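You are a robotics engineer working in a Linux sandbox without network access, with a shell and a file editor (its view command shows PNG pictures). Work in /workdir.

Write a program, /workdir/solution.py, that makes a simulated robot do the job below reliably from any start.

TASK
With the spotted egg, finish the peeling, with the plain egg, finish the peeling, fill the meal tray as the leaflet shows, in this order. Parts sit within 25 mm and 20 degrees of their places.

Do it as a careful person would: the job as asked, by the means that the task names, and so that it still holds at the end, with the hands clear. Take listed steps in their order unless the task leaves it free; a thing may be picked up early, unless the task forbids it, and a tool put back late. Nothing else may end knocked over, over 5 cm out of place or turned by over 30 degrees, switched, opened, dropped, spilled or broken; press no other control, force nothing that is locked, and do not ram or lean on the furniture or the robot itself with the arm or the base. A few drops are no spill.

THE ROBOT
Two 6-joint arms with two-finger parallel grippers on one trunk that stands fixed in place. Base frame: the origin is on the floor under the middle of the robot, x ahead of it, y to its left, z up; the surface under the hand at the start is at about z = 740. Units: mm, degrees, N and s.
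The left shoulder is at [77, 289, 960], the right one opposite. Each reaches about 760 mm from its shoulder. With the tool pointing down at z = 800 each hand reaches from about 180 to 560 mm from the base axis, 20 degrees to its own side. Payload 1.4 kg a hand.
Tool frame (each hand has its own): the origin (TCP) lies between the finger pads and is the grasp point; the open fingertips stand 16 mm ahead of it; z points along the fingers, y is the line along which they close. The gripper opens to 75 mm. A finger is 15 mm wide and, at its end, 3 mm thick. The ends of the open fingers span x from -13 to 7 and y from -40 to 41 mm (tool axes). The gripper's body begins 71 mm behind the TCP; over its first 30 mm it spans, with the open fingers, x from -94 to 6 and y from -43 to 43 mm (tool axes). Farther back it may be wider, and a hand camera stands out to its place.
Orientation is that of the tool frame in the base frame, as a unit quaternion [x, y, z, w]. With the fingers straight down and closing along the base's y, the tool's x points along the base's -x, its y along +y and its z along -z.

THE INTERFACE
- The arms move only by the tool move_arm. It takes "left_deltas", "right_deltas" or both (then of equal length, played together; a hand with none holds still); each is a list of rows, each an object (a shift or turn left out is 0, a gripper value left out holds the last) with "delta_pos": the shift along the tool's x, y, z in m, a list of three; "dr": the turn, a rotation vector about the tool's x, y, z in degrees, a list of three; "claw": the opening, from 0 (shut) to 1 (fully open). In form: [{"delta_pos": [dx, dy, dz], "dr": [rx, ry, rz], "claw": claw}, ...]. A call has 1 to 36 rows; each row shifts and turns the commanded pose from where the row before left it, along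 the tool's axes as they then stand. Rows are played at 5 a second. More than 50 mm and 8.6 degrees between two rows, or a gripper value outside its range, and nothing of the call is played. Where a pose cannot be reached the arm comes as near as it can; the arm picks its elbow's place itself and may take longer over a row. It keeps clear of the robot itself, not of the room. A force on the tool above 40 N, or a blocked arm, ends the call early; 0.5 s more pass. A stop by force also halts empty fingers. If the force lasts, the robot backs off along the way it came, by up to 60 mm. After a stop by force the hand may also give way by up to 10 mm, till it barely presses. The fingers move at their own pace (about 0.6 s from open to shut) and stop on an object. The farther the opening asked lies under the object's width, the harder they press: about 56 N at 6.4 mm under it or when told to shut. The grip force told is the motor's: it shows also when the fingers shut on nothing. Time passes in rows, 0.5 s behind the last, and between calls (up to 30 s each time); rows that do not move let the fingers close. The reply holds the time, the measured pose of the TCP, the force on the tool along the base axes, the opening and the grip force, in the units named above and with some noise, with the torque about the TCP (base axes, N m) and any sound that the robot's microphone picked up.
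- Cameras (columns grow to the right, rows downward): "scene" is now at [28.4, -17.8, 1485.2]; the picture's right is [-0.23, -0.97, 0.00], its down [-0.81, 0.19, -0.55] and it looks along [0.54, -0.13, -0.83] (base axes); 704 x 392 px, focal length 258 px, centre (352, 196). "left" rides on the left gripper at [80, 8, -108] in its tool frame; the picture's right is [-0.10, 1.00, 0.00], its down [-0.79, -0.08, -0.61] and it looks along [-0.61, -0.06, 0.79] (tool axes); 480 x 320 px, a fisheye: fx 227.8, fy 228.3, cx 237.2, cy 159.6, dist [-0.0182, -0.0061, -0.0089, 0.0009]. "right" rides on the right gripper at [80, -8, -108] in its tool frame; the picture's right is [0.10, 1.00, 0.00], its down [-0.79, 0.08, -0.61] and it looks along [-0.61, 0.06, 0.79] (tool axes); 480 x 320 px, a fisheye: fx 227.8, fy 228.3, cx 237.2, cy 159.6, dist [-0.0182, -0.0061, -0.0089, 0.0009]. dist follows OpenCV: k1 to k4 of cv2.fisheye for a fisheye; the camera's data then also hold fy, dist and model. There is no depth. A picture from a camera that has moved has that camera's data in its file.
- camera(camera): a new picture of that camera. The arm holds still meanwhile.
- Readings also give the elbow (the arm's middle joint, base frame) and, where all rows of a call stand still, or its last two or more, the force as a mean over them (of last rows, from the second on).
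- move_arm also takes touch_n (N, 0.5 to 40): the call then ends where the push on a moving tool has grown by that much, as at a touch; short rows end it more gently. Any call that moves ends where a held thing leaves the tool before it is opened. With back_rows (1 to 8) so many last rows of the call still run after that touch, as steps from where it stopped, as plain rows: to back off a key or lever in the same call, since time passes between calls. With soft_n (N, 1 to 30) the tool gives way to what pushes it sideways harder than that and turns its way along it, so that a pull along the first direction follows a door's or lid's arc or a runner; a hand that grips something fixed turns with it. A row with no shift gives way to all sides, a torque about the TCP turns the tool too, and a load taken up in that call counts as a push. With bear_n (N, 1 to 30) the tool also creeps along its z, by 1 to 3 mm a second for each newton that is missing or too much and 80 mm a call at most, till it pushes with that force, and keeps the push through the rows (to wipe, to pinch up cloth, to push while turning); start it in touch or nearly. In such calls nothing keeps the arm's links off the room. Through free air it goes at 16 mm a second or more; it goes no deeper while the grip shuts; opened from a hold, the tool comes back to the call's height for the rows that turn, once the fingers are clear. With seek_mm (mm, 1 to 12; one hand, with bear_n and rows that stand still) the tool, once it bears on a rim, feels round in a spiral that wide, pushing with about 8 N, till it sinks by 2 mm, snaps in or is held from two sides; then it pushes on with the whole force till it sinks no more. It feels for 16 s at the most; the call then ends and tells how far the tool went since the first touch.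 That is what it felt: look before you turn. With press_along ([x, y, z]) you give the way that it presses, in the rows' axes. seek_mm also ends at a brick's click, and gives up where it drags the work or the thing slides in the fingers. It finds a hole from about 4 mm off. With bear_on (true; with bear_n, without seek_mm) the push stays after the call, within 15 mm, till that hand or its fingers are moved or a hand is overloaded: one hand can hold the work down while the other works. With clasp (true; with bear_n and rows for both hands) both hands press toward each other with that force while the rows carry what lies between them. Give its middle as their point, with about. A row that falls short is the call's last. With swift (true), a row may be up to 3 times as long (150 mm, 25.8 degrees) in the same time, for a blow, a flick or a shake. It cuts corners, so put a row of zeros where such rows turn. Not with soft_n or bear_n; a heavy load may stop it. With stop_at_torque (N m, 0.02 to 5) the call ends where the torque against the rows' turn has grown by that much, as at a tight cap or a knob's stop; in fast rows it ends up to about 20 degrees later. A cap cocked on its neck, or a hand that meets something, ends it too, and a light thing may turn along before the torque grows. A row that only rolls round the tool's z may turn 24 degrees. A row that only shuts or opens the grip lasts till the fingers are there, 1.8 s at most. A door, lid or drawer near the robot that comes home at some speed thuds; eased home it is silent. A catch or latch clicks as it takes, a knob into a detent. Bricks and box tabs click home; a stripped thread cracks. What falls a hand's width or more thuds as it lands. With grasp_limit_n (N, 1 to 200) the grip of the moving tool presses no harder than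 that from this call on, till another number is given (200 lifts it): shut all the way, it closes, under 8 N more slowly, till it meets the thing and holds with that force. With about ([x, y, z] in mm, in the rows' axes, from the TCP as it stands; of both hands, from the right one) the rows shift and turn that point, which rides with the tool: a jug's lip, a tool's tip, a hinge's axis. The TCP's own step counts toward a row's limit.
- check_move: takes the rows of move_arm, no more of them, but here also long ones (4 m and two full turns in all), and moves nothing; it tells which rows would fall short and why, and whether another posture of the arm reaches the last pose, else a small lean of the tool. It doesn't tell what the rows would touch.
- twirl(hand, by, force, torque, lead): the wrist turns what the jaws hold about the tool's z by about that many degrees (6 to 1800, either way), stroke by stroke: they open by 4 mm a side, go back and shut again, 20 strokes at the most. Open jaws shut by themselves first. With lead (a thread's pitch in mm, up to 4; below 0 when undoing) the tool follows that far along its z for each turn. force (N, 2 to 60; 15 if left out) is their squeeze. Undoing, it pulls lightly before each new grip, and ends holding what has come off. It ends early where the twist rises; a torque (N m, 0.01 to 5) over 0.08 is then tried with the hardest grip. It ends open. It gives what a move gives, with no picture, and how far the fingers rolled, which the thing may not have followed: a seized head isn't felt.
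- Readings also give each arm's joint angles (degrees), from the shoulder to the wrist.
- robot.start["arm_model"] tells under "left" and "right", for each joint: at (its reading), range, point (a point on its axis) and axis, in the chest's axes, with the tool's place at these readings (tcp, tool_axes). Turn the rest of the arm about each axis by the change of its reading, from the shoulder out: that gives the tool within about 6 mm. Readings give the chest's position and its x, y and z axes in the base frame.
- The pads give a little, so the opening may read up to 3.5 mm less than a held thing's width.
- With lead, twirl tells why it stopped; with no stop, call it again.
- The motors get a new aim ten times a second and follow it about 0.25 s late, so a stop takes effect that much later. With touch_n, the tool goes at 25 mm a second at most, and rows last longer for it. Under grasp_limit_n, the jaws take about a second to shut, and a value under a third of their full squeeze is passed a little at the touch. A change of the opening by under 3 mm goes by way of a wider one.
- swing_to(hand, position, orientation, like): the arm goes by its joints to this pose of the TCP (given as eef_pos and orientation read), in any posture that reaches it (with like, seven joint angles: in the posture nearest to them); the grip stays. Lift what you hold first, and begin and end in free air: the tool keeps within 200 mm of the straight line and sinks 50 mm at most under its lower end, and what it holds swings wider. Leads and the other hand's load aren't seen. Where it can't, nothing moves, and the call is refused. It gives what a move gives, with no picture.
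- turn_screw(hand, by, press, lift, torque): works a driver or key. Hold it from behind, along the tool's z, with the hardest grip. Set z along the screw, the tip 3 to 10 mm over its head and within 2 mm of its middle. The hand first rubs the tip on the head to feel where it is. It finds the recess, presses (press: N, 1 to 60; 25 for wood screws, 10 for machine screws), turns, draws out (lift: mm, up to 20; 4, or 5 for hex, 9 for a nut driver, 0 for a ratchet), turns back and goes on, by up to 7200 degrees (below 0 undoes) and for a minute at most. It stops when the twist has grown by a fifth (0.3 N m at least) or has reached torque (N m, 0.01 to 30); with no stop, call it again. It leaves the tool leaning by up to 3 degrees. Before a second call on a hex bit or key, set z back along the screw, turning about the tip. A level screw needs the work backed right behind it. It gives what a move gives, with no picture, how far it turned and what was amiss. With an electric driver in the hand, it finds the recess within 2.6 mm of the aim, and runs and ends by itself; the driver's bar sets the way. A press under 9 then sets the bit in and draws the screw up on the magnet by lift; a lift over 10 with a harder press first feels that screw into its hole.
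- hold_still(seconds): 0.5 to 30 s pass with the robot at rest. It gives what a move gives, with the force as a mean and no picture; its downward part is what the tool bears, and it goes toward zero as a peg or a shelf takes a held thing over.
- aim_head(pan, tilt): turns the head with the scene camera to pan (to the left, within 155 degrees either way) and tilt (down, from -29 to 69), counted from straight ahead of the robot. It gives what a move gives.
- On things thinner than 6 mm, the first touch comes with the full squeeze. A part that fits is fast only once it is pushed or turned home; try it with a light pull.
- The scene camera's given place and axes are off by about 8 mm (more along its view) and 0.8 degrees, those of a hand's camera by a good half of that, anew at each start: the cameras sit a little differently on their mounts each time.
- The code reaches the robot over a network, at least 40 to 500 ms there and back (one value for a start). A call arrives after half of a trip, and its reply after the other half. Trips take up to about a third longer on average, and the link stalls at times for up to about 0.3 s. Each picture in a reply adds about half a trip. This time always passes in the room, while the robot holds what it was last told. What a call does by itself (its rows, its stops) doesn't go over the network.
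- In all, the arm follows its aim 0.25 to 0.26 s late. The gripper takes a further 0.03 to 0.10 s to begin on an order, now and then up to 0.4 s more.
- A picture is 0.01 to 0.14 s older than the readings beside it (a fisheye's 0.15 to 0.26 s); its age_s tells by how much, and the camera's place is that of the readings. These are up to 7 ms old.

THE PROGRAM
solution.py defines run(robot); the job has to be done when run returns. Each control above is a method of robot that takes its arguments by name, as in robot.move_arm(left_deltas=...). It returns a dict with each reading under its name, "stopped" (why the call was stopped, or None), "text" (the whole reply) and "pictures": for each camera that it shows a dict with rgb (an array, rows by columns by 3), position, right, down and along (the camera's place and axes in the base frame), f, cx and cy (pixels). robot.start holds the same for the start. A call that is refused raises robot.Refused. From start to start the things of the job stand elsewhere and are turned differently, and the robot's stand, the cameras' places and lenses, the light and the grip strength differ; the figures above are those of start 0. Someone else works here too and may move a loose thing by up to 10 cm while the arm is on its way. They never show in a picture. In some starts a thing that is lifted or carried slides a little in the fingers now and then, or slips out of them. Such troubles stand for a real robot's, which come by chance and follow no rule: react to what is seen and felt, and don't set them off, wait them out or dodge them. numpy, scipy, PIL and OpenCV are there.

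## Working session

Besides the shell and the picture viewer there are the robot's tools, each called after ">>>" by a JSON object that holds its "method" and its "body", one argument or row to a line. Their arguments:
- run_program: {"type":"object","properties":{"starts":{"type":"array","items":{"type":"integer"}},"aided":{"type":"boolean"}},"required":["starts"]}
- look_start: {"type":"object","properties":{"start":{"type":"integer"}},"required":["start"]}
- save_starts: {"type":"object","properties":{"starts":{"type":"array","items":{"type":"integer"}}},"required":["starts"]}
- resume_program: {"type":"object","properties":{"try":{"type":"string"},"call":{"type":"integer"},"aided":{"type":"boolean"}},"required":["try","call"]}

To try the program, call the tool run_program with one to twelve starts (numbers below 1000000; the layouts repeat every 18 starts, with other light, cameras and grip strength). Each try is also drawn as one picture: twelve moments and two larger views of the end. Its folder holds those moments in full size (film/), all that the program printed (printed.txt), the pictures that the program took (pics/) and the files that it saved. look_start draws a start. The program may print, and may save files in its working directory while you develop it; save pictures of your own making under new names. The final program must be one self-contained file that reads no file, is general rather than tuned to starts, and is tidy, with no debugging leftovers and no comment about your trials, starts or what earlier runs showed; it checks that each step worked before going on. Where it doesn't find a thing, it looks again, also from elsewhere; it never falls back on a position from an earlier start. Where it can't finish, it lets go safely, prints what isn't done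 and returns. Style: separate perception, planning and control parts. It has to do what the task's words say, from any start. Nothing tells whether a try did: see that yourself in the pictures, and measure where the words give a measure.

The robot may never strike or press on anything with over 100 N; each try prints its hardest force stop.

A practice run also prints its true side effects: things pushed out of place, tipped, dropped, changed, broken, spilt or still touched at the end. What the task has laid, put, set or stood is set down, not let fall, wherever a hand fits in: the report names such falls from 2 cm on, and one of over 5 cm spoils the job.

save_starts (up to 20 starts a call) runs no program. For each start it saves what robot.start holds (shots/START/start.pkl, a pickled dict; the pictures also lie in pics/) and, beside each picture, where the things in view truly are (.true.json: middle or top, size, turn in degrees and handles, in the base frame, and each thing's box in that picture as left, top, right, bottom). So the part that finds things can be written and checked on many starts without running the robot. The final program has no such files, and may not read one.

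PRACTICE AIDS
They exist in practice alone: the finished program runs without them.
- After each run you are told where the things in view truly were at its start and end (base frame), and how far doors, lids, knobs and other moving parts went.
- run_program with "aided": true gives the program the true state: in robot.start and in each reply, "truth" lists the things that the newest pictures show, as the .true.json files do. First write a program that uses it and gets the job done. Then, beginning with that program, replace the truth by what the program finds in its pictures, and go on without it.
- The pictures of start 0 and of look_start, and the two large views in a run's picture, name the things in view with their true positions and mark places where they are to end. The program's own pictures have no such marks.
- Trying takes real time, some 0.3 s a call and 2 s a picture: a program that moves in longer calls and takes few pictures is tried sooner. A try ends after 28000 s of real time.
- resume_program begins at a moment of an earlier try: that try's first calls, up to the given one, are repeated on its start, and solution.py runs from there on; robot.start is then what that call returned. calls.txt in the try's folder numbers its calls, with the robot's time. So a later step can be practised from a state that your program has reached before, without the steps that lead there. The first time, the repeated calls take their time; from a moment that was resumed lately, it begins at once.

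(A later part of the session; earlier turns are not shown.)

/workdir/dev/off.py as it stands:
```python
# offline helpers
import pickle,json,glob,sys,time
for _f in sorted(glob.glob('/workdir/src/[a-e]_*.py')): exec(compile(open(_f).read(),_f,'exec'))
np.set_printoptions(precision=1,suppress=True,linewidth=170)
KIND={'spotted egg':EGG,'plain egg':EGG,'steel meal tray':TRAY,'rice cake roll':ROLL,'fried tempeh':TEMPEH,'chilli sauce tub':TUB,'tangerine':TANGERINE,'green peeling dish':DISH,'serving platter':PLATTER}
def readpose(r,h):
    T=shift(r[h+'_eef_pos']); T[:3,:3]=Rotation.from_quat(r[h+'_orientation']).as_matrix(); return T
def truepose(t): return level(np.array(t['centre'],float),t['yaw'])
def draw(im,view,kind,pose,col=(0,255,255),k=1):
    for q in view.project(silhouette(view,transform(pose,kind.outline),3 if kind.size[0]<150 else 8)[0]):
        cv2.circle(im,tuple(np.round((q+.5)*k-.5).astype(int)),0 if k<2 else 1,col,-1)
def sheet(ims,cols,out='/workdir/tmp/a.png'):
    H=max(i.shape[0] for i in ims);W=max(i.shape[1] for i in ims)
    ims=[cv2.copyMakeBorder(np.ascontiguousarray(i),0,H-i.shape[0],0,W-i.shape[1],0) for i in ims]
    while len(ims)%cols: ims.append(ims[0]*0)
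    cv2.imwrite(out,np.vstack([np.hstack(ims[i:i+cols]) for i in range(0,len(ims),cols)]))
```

```bash
cd /workdir && python dev/looks.py 028_start20 5 2.0 "spotted egg:70" 39 43 54 58 81 86 89 91 97 98 && cp tmp/a.png tmp/b.png && python dev/looks.py 028_start20 2 1.4 - 54 63
```

```text
(no output)
```

View /workdir/tmp/b.png

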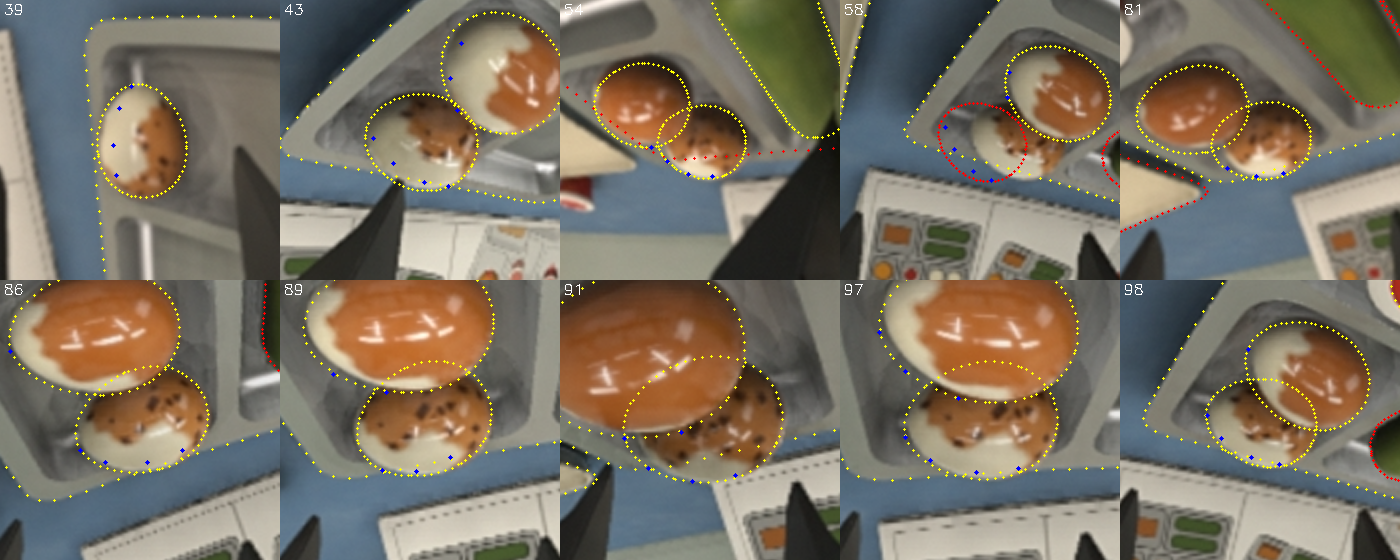

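View /workdir/tmp/a.png

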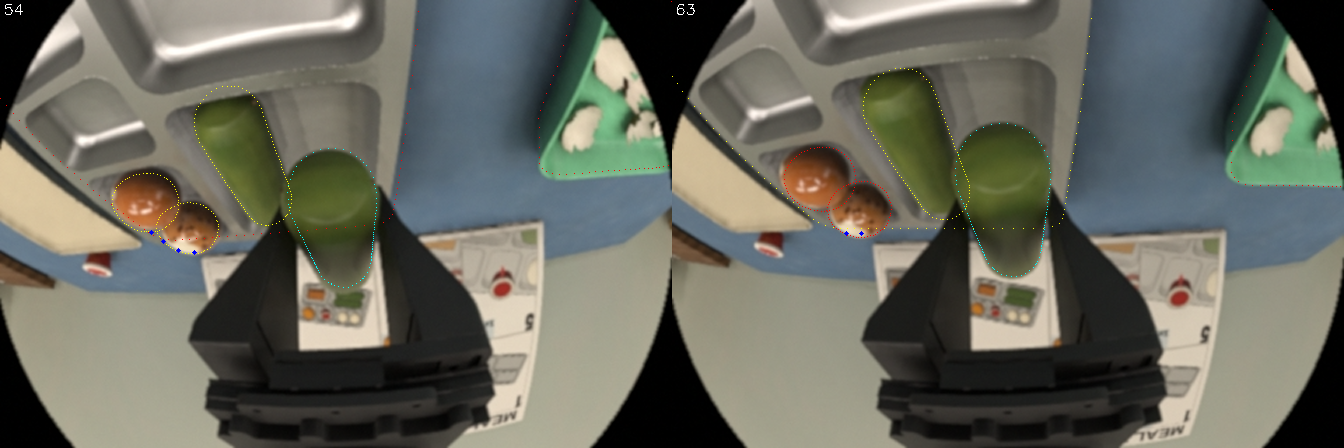

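```bash
cd /workdir && wc -l src/*.py && cat src/e_job.py
```

```text
   354 src/a_geometry.py
   665 src/b_perception.py
   624 src/c_planning.py
   221 src/d_control.py
   478 src/e_job.py
  2342 total

# ======================================================================
# The job
# ======================================================================

HEAD_AIMS = ((-5, 56), (-25, 50), (15, 50), (-5, 66))
LAST_LOOK = 28.0            # height above a grasp from which the hand aims for the last time
CARRY_HEIGHT = 44.0
RUB_FORCE, EGG_FORCE, FIRM_FORCE, SCOUR_FORCE, FAR_FORCE = 2, 8, 15, 20, 30
SCOUR_DEPTHS = (19, 25)     # how far the command lies below the floor for a first and a second try
DRAW_DEPTH, SCOOP_DEPTH = 20, 8
SHELL_AREA = 450.0          # the least that shows of a loose piece, in mm²
SHELL_THICKNESS = 1.7       # what a piece adds to the opening once it is loose under a pad


class Job:
    def __init__(self, robot):
        self.robot = robot
        self.table = Table()
        self.arms = [Arm(robot, hand) for hand in SIDE]
        self.active = self.arms[0]      # the arm that moved last
        self.held = None                # the thing in its hand
        self.hold = None                # the pose of that thing in the tool's frame
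        self.held_width = 0.0
        self.setback = None             # the setback that is still to be recovered from
        self.shown = []                 # the things that the last look showed
        self.peeled = []

    # ------------------------------------------------------------ moving about

    def travel(self, arm, goal, opening=FULL_OPENING):
        """Take an arm over the things to a pose, with the other arm out of the way."""
        for other in self.arms:
            if other is not arm:
                self.park(other)
        self.fly(arm, goal, opening)

    def fly(self, arm, goal, opening=FULL_OPENING):
        self.active = arm
        if self.held is None:
            arm.trim = np.zeros(6)
            arm.follow(plan_path(self.table, arm, goal, opening), opening)
        else:
            arm.trim = np.r_[3 * Z, 0, 0, 0]
            arm.follow(plan_path(self.table, arm, goal, arm.opening, self.held))
            self.track(arm)

    def is_parked(self, arm):
        return norm(at(arm.pose) - at(parking(arm.hand))) < 40

    def park(self, *arms):
        for arm in arms:
            if not self.is_parked(arm):
                self.fly(arm, parking(arm.hand))

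    def track(self, arm):
        """Let the held thing's pose follow the hand."""
        if self.held is not None:
            self.held.pose = arm.pose @ self.hold

    def is_holding(self, arm):
        return self.held is not None and arm.opening > self.held_width - 14

    # ------------------------------------------------------------ looking

    def wide_views(self):
        """Views of the whole table: the scene camera's with several aims, then those of the hands."""
        for pan, tilt in HEAD_AIMS:
            self.park(*self.arms)
            self.robot.aim_head(pan=pan, tilt=tilt)
            picture = self.robot.camera(camera='scene')['pictures']['scene']
            yield View(picture, camera_pose(picture))
        for arm in self.arms:
            for tool in lookouts(arm.hand):
                self.travel(arm, tool)
                yield arm.look()

    def find_all(self):
        """Look over the table, from one place after another, until everything has been seen."""
        table = self.table
        for view in self.wide_views():
            survey(view, table, [thing for thing in table.everything if thing.pose is None])
            if table.things == table.everything:
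                return

    def look(self, arm, *wanted):
        """Look with a hand's camera, and correct the arm and the things near it. The wanted things must show."""
        view, tool = arm.look(), arm.pose
        if self.held is not None:
            if not self.is_holding(arm):
                raise Setback(f'the {self.held.name} has slipped out')
            self.track(arm)
            pose = fit_held(view, self.held, tool)
            if pose is not None:
                self.held.pose, self.hold = pose, inverse(tool) @ pose
            hide_food(view, self.held)
        self.shown, error = inspect(view, self.table, tool, (4, 2) if arm.gaugings else (8, 3), wanted, self.held)
        arm.correct(error, any(thing.kind in HOLLOWS for thing in self.shown))
        self.track(arm)
        for thing in wanted:
            if thing not in self.shown:
                raise Lost(thing)
        return view.moved(arm.pose @ inverse(tool))

    def overlook(self, thing, *more):
        """A view from above that shows a thing, and maybe more."""
        require(thing, *more)
        move = cheapest(self.arms, lambda arm, bound: viewpoint(arm, thing, bound))
        if move is None:
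            raise Setback(f'the {thing.name} is out of reach')
        self.travel(move.arm, move.place)
        return self.look(move.arm, thing, *more)

    def examine(self, *things):
        """Like overlook, from other sides if need be; None if no view shows the things."""
        views = []
        return views[0] if self.persist(lambda: views.append(self.overlook(*things)), lambda: views, 4) else None

    def seek(self, thing):
        """Look for a lost thing where it last was, then wherever a wide view shows one like it."""
        def is_there():
            with suppress(Setback):
                self.overlook(thing)
                return True

        last, ruled_out = thing.pose, []
        if is_there():
            return
        for view in self.wide_views():
            if not survey(view, self.table, [thing], ruled_out):
                continue
            if thing.pose is last or is_there():
                return
            ruled_out.append(at(thing.pose))
            if last is None:
                thing.pose = None
            else:
                note_pose(self.table, thing, last)
                last = thing.pose

    # ------------------------------------------------------------ gripping

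    def approach(self, thing, move, plan, above=raised, opening=FULL_OPENING):
        """Bring the hand over a thing, and return the move as `plan(arm, bound)` renews it after each look."""
        arm = move.arm
        for looks in range(6):
            self.travel(arm, above(move.grasp.tool), opening)
            self.look(arm, thing)
            move = plan(arm, np.inf)
            if move is None:
                raise Setback(f'no way to get at the {thing.name}')
            if is_close(arm.pose, above(move.grasp.tool), looks):
                return move
        raise Setback(f'the hand did not come to rest over the {thing.name}')

    def reach_for(self, thing, move, plan):
        """Bring the open fingers just above a thing, and aim them for the last time."""
        move = self.approach(thing, move, plan)
        grasp, before = move.grasp, thing.pose
        move.arm.come_over(grasp.tool, LAST_LOOK, raised, grasp.width + 2 * grasp.gap)
        if shows_well(thing, move.arm.pose):
            self.look(move.arm, thing)
        if norm(at(thing.pose) - at(before)) > 12:
            raise Setback(f'the {thing.name} has moved')
        grasp.tool = shift(at(thing.pose) - at(before)) @ grasp.tool
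        return move

    def pick_up(self, thing, grasps_of, places_for, force):
        """Take a thing with a grasp that suits one of the places that `places_for(arm, fine)` gives;
        returns the move, or None if no arm has one."""
        def plan(arm, bound):
            return plan_move(self.table, arm, thing, grasps_of(thing), places_for(arm, False), bound)

        move = cheapest(self.arms, plan)
        if move is None:
            return None
        move = self.reach_for(thing, move, plan)
        arm, grasp = move.arm, move.grasp
        arm.come_down(grasp.tool)
        arm.settle(grasp.tool, 2.0)
        if is_scoop(grasp.tool):
            arm.go(lifted(grasp.tool, -SCOOP_DEPTH), 8)
        arm.grip(force)
        if not -9 < arm.opening - grasp.width < 7:
            raise Setback(f'the fingers did not close on the {thing.name}')
        self.held, self.hold, self.held_width = thing, gripped(thing, arm.pose), arm.opening
        self.lift(arm)
        return move

    def lift(self, arm):
        arm.go(lifted(arm.pose, CARRY_HEIGHT), 10)
        self.track(arm)

    def placing(self, arm, places_for):
        """The tool's pose for the best of the places that the held thing can be brought to."""
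        grasp = Grasps(arm.pose[None], np.array([arm.opening + 1]), np.array([RELEASE_GAP]), np.zeros(1))
        move = best_place(self.table, arm, self.held, grasp, places_for(arm, True))
        if move is None:
            raise Setback(f'no room to set the {self.held.name} down')
        return move.place

    def carry(self, arm, place, places_for, *vessel):
        """Carry the held thing over a place, renewing that after each look; returns the place."""
        for looks in range(5):
            self.travel(arm, lifted(place, CARRY_HEIGHT))
            self.look(arm, *vessel)
            place = self.placing(arm, places_for)
            if is_close(arm.pose, lifted(place, CARRY_HEIGHT), looks):
                break
        return place

    def lay_down(self, arm, place, places_for, *vessel):
        """Set the held thing down at the best of the places, and see where it has come to rest."""
        thing = self.held
        place = self.carry(arm, place, places_for, *vessel)
        arm.come_over(place, LAST_LOOK, lifted)
        arm.take_up_slack()
        arm.go(lifted(place, -2), 9)
        self.let_go(arm, release_opening(self.table, thing, arm.pose, arm.opening + 1.5))
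        self.look(arm, thing)

    def let_go(self, arm, opening):
        """Open the fingers as far as there is room, lift the hand if it is among the things, and open it fully."""
        self.track(arm)
        if self.held is not None:
            note_pose(self.table, self.held, self.held.pose)
            self.held = None
        arm.set_fingers(opening)
        if at(arm.pose)[2] < TABLE_Z + 75:
            arm.go(raised(arm.pose, HOVER + 5), 15)
        arm.set_fingers(FULL_OPENING, 2)

    def transfer(self, thing, places_for, *vessel, far=False):
        """Move a thing to one of the places; False if no arm can."""
        force = EGG_FORCE if thing.kind is EGG else FAR_FORCE if far and thing.kind.period else FIRM_FORCE
        move = self.pick_up(thing, lambda thing: grasps_for(thing, far), places_for, force)
        if move is not None:
            self.lay_down(move.arm, move.place, places_for, *vessel)
        return move is not None

    def draw_nearer(self, thing):
        """Draw a thing that is too far to grip a little nearer, with the fingers laid on top of it; False if no arm can."""
        def plan(arm, bound):
            return plan_draw(self.table, arm, thing, bound)

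        move = cheapest(self.arms, plan)
        if move is None:
            return False
        move = self.approach(thing, move, plan, lifted, 0.0)
        move.arm.draw(move.grasp.tool, move.place, DRAW_DEPTH)
        self.look(move.arm, thing)
        return True

    # ------------------------------------------------------------ setbacks

    def set_aside(self, arm):
        """Set the held thing down at the nearest free place."""
        self.track(arm)
        if at(self.held.pose)[2] < TABLE_Z + CARRY_HEIGHT:
            self.lift(arm)
        places = spare_places(self.table, self.held)
        self.lay_down(arm, self.placing(arm, lambda arm, fine: places), lambda arm, fine: places)

    def recover(self):
        """After a setback: set down what is held, lift the hand clear, and find what was lost."""
        arm, thing = self.active, self.held
        arm.shunned.append(arm.pose)
        arm.wait_for_fingers()
        if self.is_holding(arm):
            self.set_aside(arm)
        else:
            self.let_go(arm, arm.opening + 10)
            if thing is not None:
                self.look(arm, thing)
        if isinstance(self.setback, Lost):
            self.seek(self.setback.thing)
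            for food in self.table.contents(self.setback.thing):
                if food not in self.shown:
                    self.seek(food)
        self.setback = None

    def persist(self, step, done, tries):
        """Repeat a step until it is done, with a recovery after each setback."""
        for arm in self.arms:
            arm.shunned = []
        while tries > 0:
            try:
                if self.setback is not None:
                    self.recover()
                if not done():
                    step()
                if done():
                    return True
                tries -= 1
            except Setback as setback:
                print('Setback:', setback)
                self.setback = setback
                tries -= setback.tries_used
        return False

    # ------------------------------------------------------------ peeling

    def scour_egg(self, egg, piece, work):
        """Take an egg up and rub a piece of its shell off on the floor of the dish, until that is seen to lie there."""
        table = self.table

        def scouring(arm, fine):
            return scouring_places(table, arm, egg, piece)

        def resting(arm, fine):
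            return resting_places(table, arm, egg)

        move = self.pick_up(egg, side_grasps, scouring, SCOUR_FORCE)
        if move is None:
            return self.turn_egg(egg)
        arm = move.arm
        spot = self.carry(arm, move.place, scouring, table.dish) @ self.hold
        hover, before = arm.pose, litter_at(table, at(spot)[None], 36)

        def came_off():
            return litter_at(table, at(spot)[None], 36) > before + SHELL_AREA

        for depth in SCOUR_DEPTHS:
            place = spot @ inverse(self.hold)
            arm.come_over(place, LAST_LOOK, lifted)
            arm.scour(place, depth, SCOUR_SWAY + 5)
            work[piece] -= 0.3 if piece == UNDERSIDE else 0.2
            arm.go(hover, 12)
            self.look(arm)
            if came_off():
                work[piece] = 0
                break
        self.lay_down(arm, self.placing(arm, resting), resting, table.dish)
        if came_off():
            work[piece] = 0

    def turn_egg(self, egg):
        """Lay an egg that can't be worked on where it is at a better place in the dish."""
        if not (self.transfer(egg, lambda arm, fine: resting_places(self.table, arm, egg), self.table.dish)
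                or self.bring_nearer(egg)):
            raise Stuck(egg)

    def rub_flanks(self, egg, work):
        """Slide the lightly shut fingers down an egg's flanks, until both pieces are felt to come loose and part them."""
        def plan(arm, bound):
            return plan_rub(self.table, arm, egg, bound)

        move = cheapest(self.arms, plan) if self.table.dish.covers(at(egg.pose)) else None
        if move is None:
            return self.turn_egg(egg)
        move = self.reach_for(egg, move, plan)
        arm, top = move.arm, raised(move.grasp.tool, RUB_TO - RUB_FROM - 1)
        arm.come_down(top)
        for _ in range(3):
            arm.settle(top, 2.0)
            arm.grip(RUB_FORCE)
            if not -6 < arm.opening - move.grasp.width < 7:
                raise Setback(f'the fingers did not close on the {egg.name}')
            parted = arm.opening + 1.6 * SHELL_THICKNESS
            work[FLANKS] -= arm.stroke_down(RUB_TO - RUB_FROM, lambda: arm.opening > parted) / 25
            if arm.opening > parted:
                work[FLANKS] = 0
            if work[FLANKS] <= 0:
                break
            arm.set_fingers(arm.opening + 8)
            arm.go(top, 8)
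        self.let_go(arm, release_opening(self.table, egg, arm.pose, arm.opening + 1.5))
        self.look(arm, egg)

    def peel(self, egg):
        """Take the shell off an egg. A piece is done with once it was seen or felt to come loose,
        or has been rubbed several times as far as a piece needs."""
        work = dict.fromkeys((UNDERSIDE, CAP, FLANKS), 1.0)

        def step():
            require(self.table.dish, egg)
            piece = next(piece for piece in work if work[piece] > 0)
            if piece == FLANKS:
                self.rub_flanks(egg, work)
            else:
                self.scour_egg(egg, piece, work)

        if self.persist(step, lambda: max(work.values()) <= 0, 24):
            self.peeled.append(egg)
        return egg in self.peeled

    # ------------------------------------------------------------ filling the tray

    def bring_nearer(self, thing):
        """Carry a thing that is hard to get at to a handier spot, or draw it there; False if no arm can."""
        if thing not in self.shown:
            self.overlook(thing)
            return True
        nearer = nearer_places(self.table, thing)
        return self.transfer(thing, lambda arm, fine: nearer, far=True) or self.draw_nearer(thing)

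    def serve(self, food):
        """Take a food to its place, by way of other spots if no arm can do it in one move."""
        table = self.table

        def places(arm, fine):
            return places_near(table, food, meal_place(table, food), arm.hand, fine)

        def step():
            require(table.tray, food)
            if self.transfer(food, places, table.tray):
                return
            relay = relay_places(table, self.arms, food, meal_place(table, food))
            if relay is None:
                raise Stuck(table.tray)
            if not (self.transfer(food, lambda arm, fine: relay) or self.bring_nearer(food)):
                raise Stuck(food)

        self.persist(step, lambda: is_served(table, food, 17, 15), 20)

    def check_tray(self):
        """Look at each food from above; returns those that don't lie well within the bounds of their places."""
        table = self.table
        unchecked = list(table.foods)
        while unchecked:
            food = unchecked.pop(0)
            if is_served(table, food, 60, 90) and self.examine(food, table.tray) is not None:
                unchecked = [food for food in unchecked if food not in self.shown or not is_served(table, food, 15, 13)]
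        return [food for food in table.foods if not is_served(table, food, 19, 16)]

    def fill_tray(self):
        table = self.table
        view = self.examine(table.tray)
        if view is None:
            return
        table.tray.pose = tray_direction(view, table.tray.pose)
        nearer_roll_first(table)
        astray = table.foods
        for _ in range(3):
            for food in astray:
                self.serve(food)
            astray = self.check_tray()
            if not astray:
                return

    # ------------------------------------------------------------ from start to end

    def work(self):
        table = self.table
        self.persist(self.find_all, lambda: table.things == table.everything, 1)
        self.examine(table.dish, *table.eggs)
        if all(self.peel(egg) for egg in table.eggs):
            self.fill_tray()

    def withdraw(self):
        """Leave both hands empty and clear of the table."""
        def clear():
            return self.held is None and all(map(self.is_parked, self.arms))

        def lower_and_open():
            arm = self.active
            if self.held is not None:
                self.track(arm)
                arm.go(shift(self.table.at_rest(self.held.kind, at(self.held.pose)) - at(self.held.pose)) @ arm.pose, 6)
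            self.let_go(arm, arm.opening + 10)

        for _ in range(3):
            if self.persist(lambda: self.park(*self.arms), clear, 3):
                return
            self.setback = None
            self.persist(lower_and_open, lambda: self.held is None, 1)

    def report(self):
        undone = [f'the {egg.name} is not peeled' for egg in self.table.eggs if egg not in self.peeled]
        undone += [f'the {food.name} is not in its place' for food in self.table.foods if not is_served(self.table, food, 25, 20)]
        print('Not done: ' + '; '.join(undone) + '.' if undone else 'Both eggs are peeled and the tray is filled.')


def run(robot):
    job = Job(robot)
    job.work()
    job.withdraw()
    job.report()
```

```bash
cd /workdir && cat src/b_perception.py | sed -n 1,420p
```

```text
# ======================================================================
# Perception
# ======================================================================

TABLE_TINT = np.array([-0.20, 0.21])    # log(red / green), log(blue / green) where steel is neutral
WORK_AREA = np.array([[200.0, -680.0], [920.0, 520.0]])
SEARCH_REACH = 130.0                    # how far from its last place a hand's camera looks for a thing


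def camera_pose(picture):
    u, _, vt = np.linalg.svd(np.array([picture['right'], picture['down'], picture['along']], float).T)
    T = shift(picture['position'])
    T[:3, :3] = u @ vt
    return T


def sample(image, pixels):
    """Values of an image at pixel places; zero outside it."""
    return map_coordinates(np.asarray(image, np.float32), [pixels[..., 1], pixels[..., 0]], order=1, cval=0)


class View:
    """One picture with its camera's model and its colours."""

    def __init__(self, picture, pose, tint=TABLE_TINT):
        self.rgb = np.asarray(picture['rgb'])[..., :3]
        self.pose = pose
        self.focal = np.array([picture['f'], picture.get('fy', picture['f'])], float)
        self.centre = np.array([picture['cx'], picture['cy']], float)
        self.fisheye = np.array(picture['dist'], float) if picture.get('model') == 'fisheye' else None
        smooth = cv2.GaussianBlur(self.rgb.astype(np.float32), (0, 0), 0.6)
        self.brightness = smooth.max(-1)
        self.log_brightness = np.log(self.brightness + 6)
        logs = np.log(smooth + 6)
        ratios = logs[..., [0, 2]] - logs[..., [1]]
        self.tint = self._table_tint(ratios, tint)
        self.red, self.blue = np.moveaxis(ratios - self.tint + TABLE_TINT, -1, 0)
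        black = (self.brightness < 12) | ((self.brightness < 50) & (np.hypot(self.red, self.blue) < 0.14))
        self.seen = cv2.dilate(black.astype(np.uint8), np.ones((3, 3))) == 0

    def _table_tint(self, ratios, fallback):
        """The table's colour in this picture, which gives the white balance."""
        rows, columns = (grid.astype(int) for grid in combinations(*(np.arange(0, n, 4) for n in ratios.shape[:2])))
        pixels = np.c_[columns, rows]
        ground = self.on_plane(pixels, TABLE_Z)[:, :2]
        usable = ((ground > WORK_AREA[0]) & (ground < WORK_AREA[1])).all(1) & (self.brightness[rows, columns] > 40)
        colours = ratios[rows, columns][usable]
        blueness = colours[:, 1] - colours[:, 0]
        blueness[colours[:, 1] < -0.04] = 0
        if np.sum(blueness > 0.18) < 120:
            return fallback
        return np.median(colours[blueness > np.percentile(blueness[blueness > 0.18], 80) - 0.06], 0)

    def moved(self, change):
        """The same picture with its camera's pose changed."""
        other = copy(self)
        other.pose = change @ self.pose
        return other

    def _distort(self, angle):
        return 1 + np.polyval(np.r_[self.fisheye[::-1], 0], angle ** 2)

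    def project(self, points):
        local = (points - at(self.pose)) @ self.pose[:3, :3]
        if self.fisheye is None:
            return local[..., :2] / np.maximum(local[..., 2:], 1e-3) * self.focal + self.centre
        angle = np.minimum(np.arctan2(norm(local[..., :2]), local[..., 2]), 1.5)
        return unit(local[..., :2]) * (angle * self._distort(angle))[..., None] * self.focal + self.centre

    def rays(self, pixels):
        plane = (pixels - self.centre) / self.focal
        if self.fisheye is None:
            local = unit(np.concatenate([plane, np.ones_like(plane[..., :1])], -1))
        else:
            angle = norm(plane)
            for _ in range(6):
                angle = norm(plane) / self._distort(angle)
            local = np.concatenate([unit(plane) * np.sin(angle)[..., None], np.cos(angle)[..., None]], -1)
        return local @ self.pose[:3, :3].T

    def along_to_plane(self, directions, z):
        return at(self.pose) + directions * (z - at(self.pose)[2]) / np.minimum(directions[..., 2:], -1e-3)

    def on_plane(self, pixels, z):
        return self.along_to_plane(self.rays(pixels), z)

    def hide(self, points, margin=2):
        """Mark what lies behind a convex body as not seen."""
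        mask = np.zeros(self.seen.shape, np.uint8)
        cv2.fillPoly(mask, [np.round(self.project(silhouette(self, points)[0])).astype(np.int32)], 1)
        self.seen = self.seen & (cv2.dilate(mask, np.ones((2 * margin + 1,) * 2)) == 0)

    @cached_property
    def orange(self):
        """Egg shell, tempeh and tangerine, with spots and glints filled in."""
        orange = (ramp(self.red - self.blue, 0.2, 0.55) * ramp(self.red, 0.02, 0.16)
                  * ramp(self.red + self.blue, 0.5, 0.3))
        return cv2.morphologyEx(orange, cv2.MORPH_CLOSE, np.ones((3, 3))) if self.fisheye is not None else orange

    @cached_property
    def pale(self):
        """Egg white, the inside of loose shell, steel and paper."""
        return ramp(self.red, -0.3, -0.08) * ramp(self.blue, 0.14, 0.06) * (1 - self.orange)

    def colour_of(self, kind):
        """How well each pixel's colour suits a kind, from 0 to 1."""
        red, blue = self.red, self.blue
        if kind is TRAY:
            return ramp(np.hypot(red, blue), 0.27, 0.05)
        if kind is PLATTER:
            return ramp(np.hypot(red - 0.07, blue + 0.13), 0.27, 0.05)
        if kind is DISH:
            return ramp(red + blue, -0.05, -0.45) * ramp(red - blue, 0.2, 0.05)
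        if kind is ROLL:
            return ramp(red + blue, -0.08, -0.5) * ramp(red, 0.14, 0.02) * ramp(red - blue, -0.05, 0.15)
        if kind is TUB:
            return ramp(red + blue, 0.08, 0.7)
        if kind is EGG:
            return self.orange + 0.5 * self.pale
        return self.orange


# ---------------------------------------------------------------- outlines

def silhouette(view, points, spacing=3.0):
    """Evenly spaced points on the silhouette of a convex body, and its direction there."""
    offsets = points - at(view.pose)
    ahead = unit(unit(offsets).mean(0))
    across = unit(np.cross(ahead, np.eye(3)[np.argmin(abs(ahead))]))
    flat = np.c_[offsets @ across, offsets @ np.cross(ahead, across)] / np.maximum(offsets @ ahead, 1.0)[:, None]
    hull = cv2.convexHull((flat * 1000).astype(np.float32), returnPoints=False)[:, 0]
    return along_loop(points[hull], spacing)


def along_loop(corners, spacing):
    loop = np.vstack([corners, corners[:1]])
    run = np.r_[0, np.cumsum(norm(np.diff(loop, axis=0)))]
    stations = np.linspace(0, run[-1], max(24, int(run[-1] / spacing)), endpoint=False)

    def point(where):
        return np.stack([np.interp(where % run[-1], run, column) for column in loop.T], -1)

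    return point(stations), unit(point(stations + 1.5) - point(stations - 1.5))


def image_normals(view, points, directions, inside):
    """Pixels of points on an edge, and the unit normals there that lead away from `inside`."""
    pixels = view.project(points)
    tangents = unit(view.project(points + directions) - pixels)
    normals = np.c_[tangents[:, 1], -tangents[:, 0]]
    away = pixels - view.project(points + 2 * unit(inside - points))
    return pixels, normals * np.where(dot(normals, away) < 0, -1, 1)[:, None]


def find_steps(image, seen, pixels, normals, reach, least, either_way=False):
    """Along each normal, the place where the image falls most steeply; and which places count."""
    offsets = np.arange(-reach - 2.5, reach + 2.6, 0.5)
    line = pixels[:, None] + normals[:, None] * offsets[:, None]
    kernel = np.array([1, 2, 2, 2, 0, -2, -2, -2, -1]) / 7
    window = np.lib.stride_tricks.sliding_window_view
    fall = window(sample(image, line), len(kernel), axis=1) @ kernel
    fall = abs(fall) if either_way else fall
    fall[~window(sample(seen, line) > 0.99, len(kernel), axis=1).all(-1)] = np.nan
    offsets = offsets[4:-4]
    peak = np.nan_to_num(fall * (1 - 0.3 * (offsets / reach) ** 2)).argmax(1).clip(1, len(offsets) - 2)
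    before, top, after = (fall[np.arange(len(pixels)), peak + k] for k in (-1, 0, 1))
    found = (top > least) & (top > 0.95 * before) & (top > 0.95 * after)
    fine = np.nan_to_num(0.25 * (before - after) / np.minimum(before - 2 * top + after, -1e-6)).clip(-0.5, 0.5)
    return pixels + normals * (offsets[peak] + fine)[:, None], found


def tray_seams(pose):
    """Points, directions and middles of the edges of the tray's compartments."""
    _, _, corner, hollows = HOLLOWS[TRAY]
    for x, y, length, width in hollows:
        loop = transform(pose, rounded_rectangle(length, width, corner, TRAY.half[2]) + [x, y, 0])
        yield (*along_loop(loop, 8.0), loop.mean(0))


def in_sight(view, pixels, normals):
    return np.minimum(sample(view.seen, pixels - 3 * normals), sample(view.seen, pixels + 3 * normals)) > 0.99


def outline_edges(view, kind, pose, reach):
    """Points on a thing's outline, the picture's edges near them, the normals there,
    which edges were found, and how surely each should show."""
    body = transform(pose, kind.outline)
    points, directions = silhouette(view, body, max(2.5, kind.size[0] / 55))
    pixels, normals = image_normals(view, points, directions, body.mean(0))
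    visible = in_sight(view, pixels, normals)
    if kind is not EGG:
        edges, found = find_steps(view.colour_of(kind), view.seen, pixels, normals, reach, 0.15)
        return points, edges, normals, found, visible
    edges, found = find_steps(view.orange, view.seen, pixels, normals, reach, 0.3)
    bare = is_bare(transform(inverse(pose), points))
    white_edges, white_found = find_steps(view.red, view.seen, pixels, normals, min(reach, 3), 0.1)
    edges[bare], found[bare] = white_edges[bare], white_found[bare]
    return points, edges, normals, found, visible * np.where(bare & ~found, 0.3, 1)


def inner_edges(view, kind, pose, reach):
    """Like outline_edges, for the edges within the outline: the tray's seams and the edge of an egg's shell."""
    if kind is TRAY and reach <= 4:
        for points, directions, middle in tray_seams(pose):
            pixels, normals = image_normals(view, points, directions, middle)
            edges, found = find_steps(view.log_brightness, view.seen, pixels, normals, reach, 0.06, True)
            yield points[found], edges[found], normals[found]
    if kind is EGG:
        corners = SHELL_EDGE * [0.7, 1]
        run = np.r_[0, np.cumsum(norm(np.diff(corners, axis=0)))]
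        around, from_tip = (np.interp(np.arange(0, run[-1], 6), run, column) for column in SHELL_EDGE.T)
        points, outward = on_egg(around, from_tip)
        points, outward = transform(pose, points), transform(attitude(pose), outward)
        directions = unit(np.gradient(points, axis=0))
        pixels, normals = image_normals(view, points, directions, points + np.cross(outward, directions))
        edges, found = find_steps(view.orange, view.seen, pixels, normals, reach, 0.3, True)
        found &= dot(outward, unit(at(view.pose) - points)) > 0.45
        yield points[found], edges[found], normals[found]


@dataclass
class Fit:
    pose: np.ndarray
    agreeing: float     # share of the visible outline that lies on an edge
    visible: float      # share of the outline that is visible


def fit_outline(view, kind, guess, spread, reaches=(7, 4, 2.5, 2)):
    """Move a guessed pose until the kind's outline lies on the picture's edges.
    `spread` holds the likely errors of the guess: three shifts and three turns."""
    step = np.zeros(6)
    firmness = np.diag(1 / np.square(spread, dtype=float))
    for reach in reaches:
        pose = nudged(guess, step)
        points, edges, normals, found, visible = outline_edges(view, kind, pose, reach)
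        parts = [(points[found], edges[found], normals[found]), *inner_edges(view, kind, pose, reach)]
        points, edges, normals = (np.vstack(column) for column in zip(*parts))
        local = transform(inverse(pose), points)
        softness = max(0.6, reach / 4)
        for _ in range(5):
            trials = nudged(guess, step + np.vstack([np.zeros(6), 0.05 * np.eye(6)]))
            misses = dot(view.project(transform(trials, local)) - edges, normals)
            slopes = (misses[1:] - misses[0]) / 0.05
            weighted = slopes * min(0.4, 12 / (len(points) + 1)) / (softness ** 2 + misses[0] ** 2)
            step = step - np.linalg.solve(weighted @ slopes.T + firmness, weighted @ misses[0] + firmness @ step)
    agreeing = np.sum(abs(misses[0, :found.sum()]) < 1 + view.focal[0] / norm(at(guess) - at(view.pose)))
    return Fit(nudged(guess, step), min(1.0, agreeing / max(visible.sum(), 1)), visible.mean())


# ---------------------------------------------------------------- searching

def footprint(view, body, grid):
    """Mask of the grid points that a convex body covers in the picture."""
    cell = grid[1, 0, 0] - grid[0, 0, 0]
    shadow = (view.along_to_plane(unit(body - at(view.pose)), grid[0, 0, 2]) - grid[0, 0])[:, 1::-1] / cell
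    mask = np.zeros(grid.shape[:2], np.uint8)
    cv2.fillConvexPoly(mask, cv2.convexHull(np.round(shadow.clip(-999, 999) * 16).astype(np.int32)), 1, shift=4)
    return mask


def correlate(image, template):
    return cv2.filter2D(image.astype(np.float32), -1, template.astype(np.float32), borderType=cv2.BORDER_CONSTANT)


def behind_leaflet(view, leaflet, points):
    """Which points the leaflet, with its printed foods, hides from the camera."""
    face = inverse(leaflet @ turn(Y, LEAFLET_LEAN))
    points, camera = transform(face, points), at(face @ view.pose)
    share = camera[0] / np.minimum(camera[0] - points[..., :1], -1e-6)
    crossing = camera + share * (points - camera)
    return (points[..., 0] > 0) & (abs(crossing[..., 1]) < LEAFLET_WIDTH / 2 + 10) & (crossing[..., 2] < LEAFLET_LENGTH + 10)


def search(view, kind, middle, reach, leaflet=None, most=4):
    """Level poses within `reach` of `middle` whose silhouette has the kind's colour, best first."""
    cell = (5.0 if kind in HOLLOWS else 2.5) * (1 if view.fisheye is not None else 1.3)
    radius = 1.25 * np.hypot(*kind.half[:2]) + 18
    grid = ground_grid(middle, np.add(reach, radius), cell)
    pixels = view.project(grid)
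    seen = sample(view.seen, pixels)
    if leaflet is not None:
        seen *= ~behind_leaflet(view, leaflet, grid)
    colour = sample(view.colour_of(kind), pixels) * seen
    patch = ground_grid(middle, radius, cell)
    yaws = np.arange(0, min(kind.period, 180), {ROLL: 10, TEMPEH: 15, EGG: 30}.get(kind, 6)) if kind.period else [0]
    scores = []
    for yaw in yaws:
        inside = footprint(view, transform(level(middle, yaw), kind.outline), patch)
        ring = cv2.dilate(inside, np.ones((7, 7))) - cv2.dilate(inside, np.ones((3, 3)))
        scores.append(correlate(2 * colour - seen, inside / inside.sum())
                      - 0.7 * correlate(ramp(colour, 0.5, 1), ring / ring.sum()))
    best = np.where((abs(grid - middle)[..., :2] <= reach).all(-1), np.max(scores, 0), -1)
    hits = []
    while len(hits) < most and best.max() > 0.05:
        spot = np.unravel_index(best.argmax(), best.shape)
        pose = level(grid[spot], yaws[np.argmax([score[spot] for score in scores])])
        hits.append((float(best[spot]), pose))
        best[(abs(transform(inverse(pose), grid)) < 1.3 * kind.half).all(-1)] = -1
    return hits


def tray_direction(view, pose):
    """The empty tray's pose or the same turned half round, whichever leaves the floors free of edges."""
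    steepness = np.hypot(*np.gradient(view.log_brightness))
    floors = ground_grid(np.zeros(3), TRAY.half[:2], 4.0).reshape(-1, 3)
    floors = floors[hollow_distance(TRAY, floors + 100 * Z) < -16]

    def roughness(candidate):
        pixels = view.project(transform(candidate, floors))
        return dot(sample(steepness, pixels), sample(view.seen, pixels)) / (sample(view.seen, pixels).sum() + 1)

    return min((pose, pose @ turn(Z, 180)), key=roughness)


def leaflet_points(across, up):
    """Points on the leaflet's face (its own frame) from shares of its half width and its length."""
    lean = np.radians(LEAFLET_LEAN)
    up = np.asarray(up) * LEAFLET_LENGTH
    return np.c_[up * np.sin(lean), np.asarray(across) * LEAFLET_WIDTH / 2, up * np.cos(lean)]


def find_leaflet(view):
    """Pose of the leaflet: a pale board with the blue table before it and beside its foot."""
    face = leaflet_points(*combinations(np.linspace(-0.96, 0.96, 9), [0.03, 0.15, 0.4, 0.9]))
    around = np.vstack([leaflet_points(np.linspace(-1, 1, 16), np.zeros(16)) - 14 * X,
                        leaflet_points(*combinations([-1.05, 1.05], [0.02, 0.06, 0.1, 0.15, 0.2]))])
    blue = cv2.GaussianBlur(ramp(view.blue - view.red, 0.12, 0.3), (0, 0), 1)
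    paper = cv2.GaussianBlur(view.pale * ramp(view.brightness / np.percentile(view.brightness, 97), 0.4, 0.9), (0, 0), 1)
    best, span, count = np.array([780.0, -80.0, 0.0]), np.array([180.0, 450.0, 30.0]), (19, 31, 11)
    for _ in range(3):
        x, y, yaw = combinations(*(np.linspace(b - s, b + s, n) for b, s, n in zip(best, span, count)))
        poses = level(np.c_[x, y, np.full(len(x), TABLE_Z)], yaw)
        score = (sample(paper - blue, view.project(transform(poses, face))).mean(1)
                 + sample(blue, view.project(transform(poses, around))).mean(1))
        best, span, count = np.c_[x, y, yaw][score.argmax()], 3 * span / count, (9, 9, 9)
    return poses[score.argmax()] if score.max() > 0.9 else None


# ---------------------------------------------------------------- eggs and their shell

EGG_POINTS, EGG_NORMALS = on_egg(np.arange(240) * 137.508, np.degrees(np.arccos(np.linspace(-1, 1, 242)[1:-1])))
EGG_BARE = is_bare(EGG_POINTS)
EGG_AREAS = norm(EGG_POINTS / EGG.half ** 2) * EGG.half[1] * 4 / len(EGG_POINTS)


def egg_pixels(view, poses):
    """Pixels of an egg's surface points, and how squarely each faces the camera."""
    points = transform(poses, EGG_POINTS)
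    return view.project(points), dot(transform(attitude(poses), EGG_NORMALS), unit(at(view.pose) - points)).clip(0)


def egg_matches(view, poses, offsets):
    """How well an egg's brown and white match the picture, for each pose and each offset in pixels.
    Brown counts most, since loose shell and steel look like the white."""
    evidence = np.stack([2 * view.orange - 1, 1.4 * view.pale - 1 + 0.3 * view.orange]) * view.seen
    margin = 1 + np.abs(offsets).max()
    evidence = np.pad(evidence, ((0, 0), (2 * margin,) * 2, (2 * margin,) * 2)).astype(np.float32)
    _, height, width = evidence.shape
    pixels, facing = egg_pixels(view, poses)
    pixels = (np.round(pixels).astype(int) + 2 * margin).clip(margin, [width - margin, height - margin])
    cells = (EGG_BARE * height + pixels[..., 1]) * width + pixels[..., 0]
    weights = (facing * EGG_AREAS).astype(np.float32)
    return np.stack([dot(evidence.take(cells + down * width + right), weights) for right, down in offsets], -1)


def fit_egg(view, position, expected, spread):
    """Fit of an egg that lies near a position. The nearer that is to its expected pose,
    the more it is held to the expected attitude."""
    trust = ramp(norm(position - at(expected)), 45, 15)
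    yaw, roll = combinations(yaw_of(expected) + np.arange(-180, 180, 15), np.arange(0, 360, 20))
    poses = shift(position) @ turn(Z, yaw) @ turn(X, roll)
    pixel_size = norm(position - at(view.pose)) / view.focal[0]
    offsets = np.round(np.stack(combinations(*[np.arange(-12, 12.1, 3)] * 2), -1) / pixel_size).astype(int)
    matches = egg_matches(view, poses, offsets)

    def likely(poses):
        alike = np.sum(poses[..., :3, :3] * expected[:3, :3], -2)
        return (0.01 + trust * 0.1) * alike[..., 0] + (0.01 + trust * 0.03) * alike[..., 2]

    scores, fits = matches.max(1) + likely(poses), []
    for _ in range(2):
        best = scores.argmax()
        middle = view.on_plane(view.project(position) + offsets[matches[best].argmax()], position[2])
        fits.append(fit_outline(view, EGG, shift(middle) @ attitude(poses[best]), spread, (5, 3, 2)))
        scores[(abs(wrap(yaw - yaw[best])) < 25) & (abs(wrap(roll - roll[best])) < 45)] = -9
    return max(fits, key=lambda fit: egg_match(view, fit.pose) + 0.2 * fit.agreeing + likely(fit.pose))


def egg_match(view, pose):
    return egg_matches(view, pose, [(0, 0)])[0]


def spottiness(view, pose):
    """Share of an egg's brown that is dark spots; NaN if too little of it shows."""
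    size = int(4.5 * view.focal[0] / norm(at(pose) - at(view.pose))) * 2 + 1
    red = np.log(cv2.GaussianBlur(view.rgb[..., 0].astype(np.float32), (0, 0), 0.6) + 6)
    dips = np.minimum(np.log(cv2.medianBlur(view.rgb[..., 0].copy(), size + 4) + 6.0) - red,
                      cv2.morphologyEx(red, cv2.MORPH_BLACKHAT, cv2.getStructuringElement(cv2.MORPH_ELLIPSE, (size, size))))
    pixels, facing = egg_pixels(view, pose @ turn(X, np.arange(-6, 7, 3)))
    brown = (facing * sample(view.seen, pixels) > 0.6) & ~EGG_BARE & (sample(view.orange, pixels) > 0.5)
    return np.mean(sample(dips, pixels)[brown] > 0.2) if brown.sum() > 60 else np.nan


def note_litter(view, table):
    """Update the map of loose shell wherever the picture shows the dish's floor."""
    view = copy(view)
    for egg in table.eggs:
        view.hide(transform(egg.pose, 1.12 * EGG.outline))
    points = transform(table.dish.pose, DISH_FLOOR)
    pixels = view.project(points)
    at_rim = view.along_to_plane(unit(points - at(view.pose)), TABLE_Z + DISH.size[2])
    visible = (sample(view.seen, pixels) > 0.99) & (hollow_distance(DISH, transform(inverse(table.dish.pose), at_rim)) < -5)
    shell = (visible * (sample(view.red > -0.25, pixels) > 0.9)).astype(np.uint8)
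    table.litter = np.where(visible, cv2.morphologyEx(shell, cv2.MORPH_OPEN, np.ones((3, 3))), table.litter)


def litter_at(table, points, radius):
    """Area (mm²) of the loose shell within a radius of each point, seen from above."""
    disc = norm(ground_grid(np.zeros(3), radius, FLOOR_CELL)) <= radius
```

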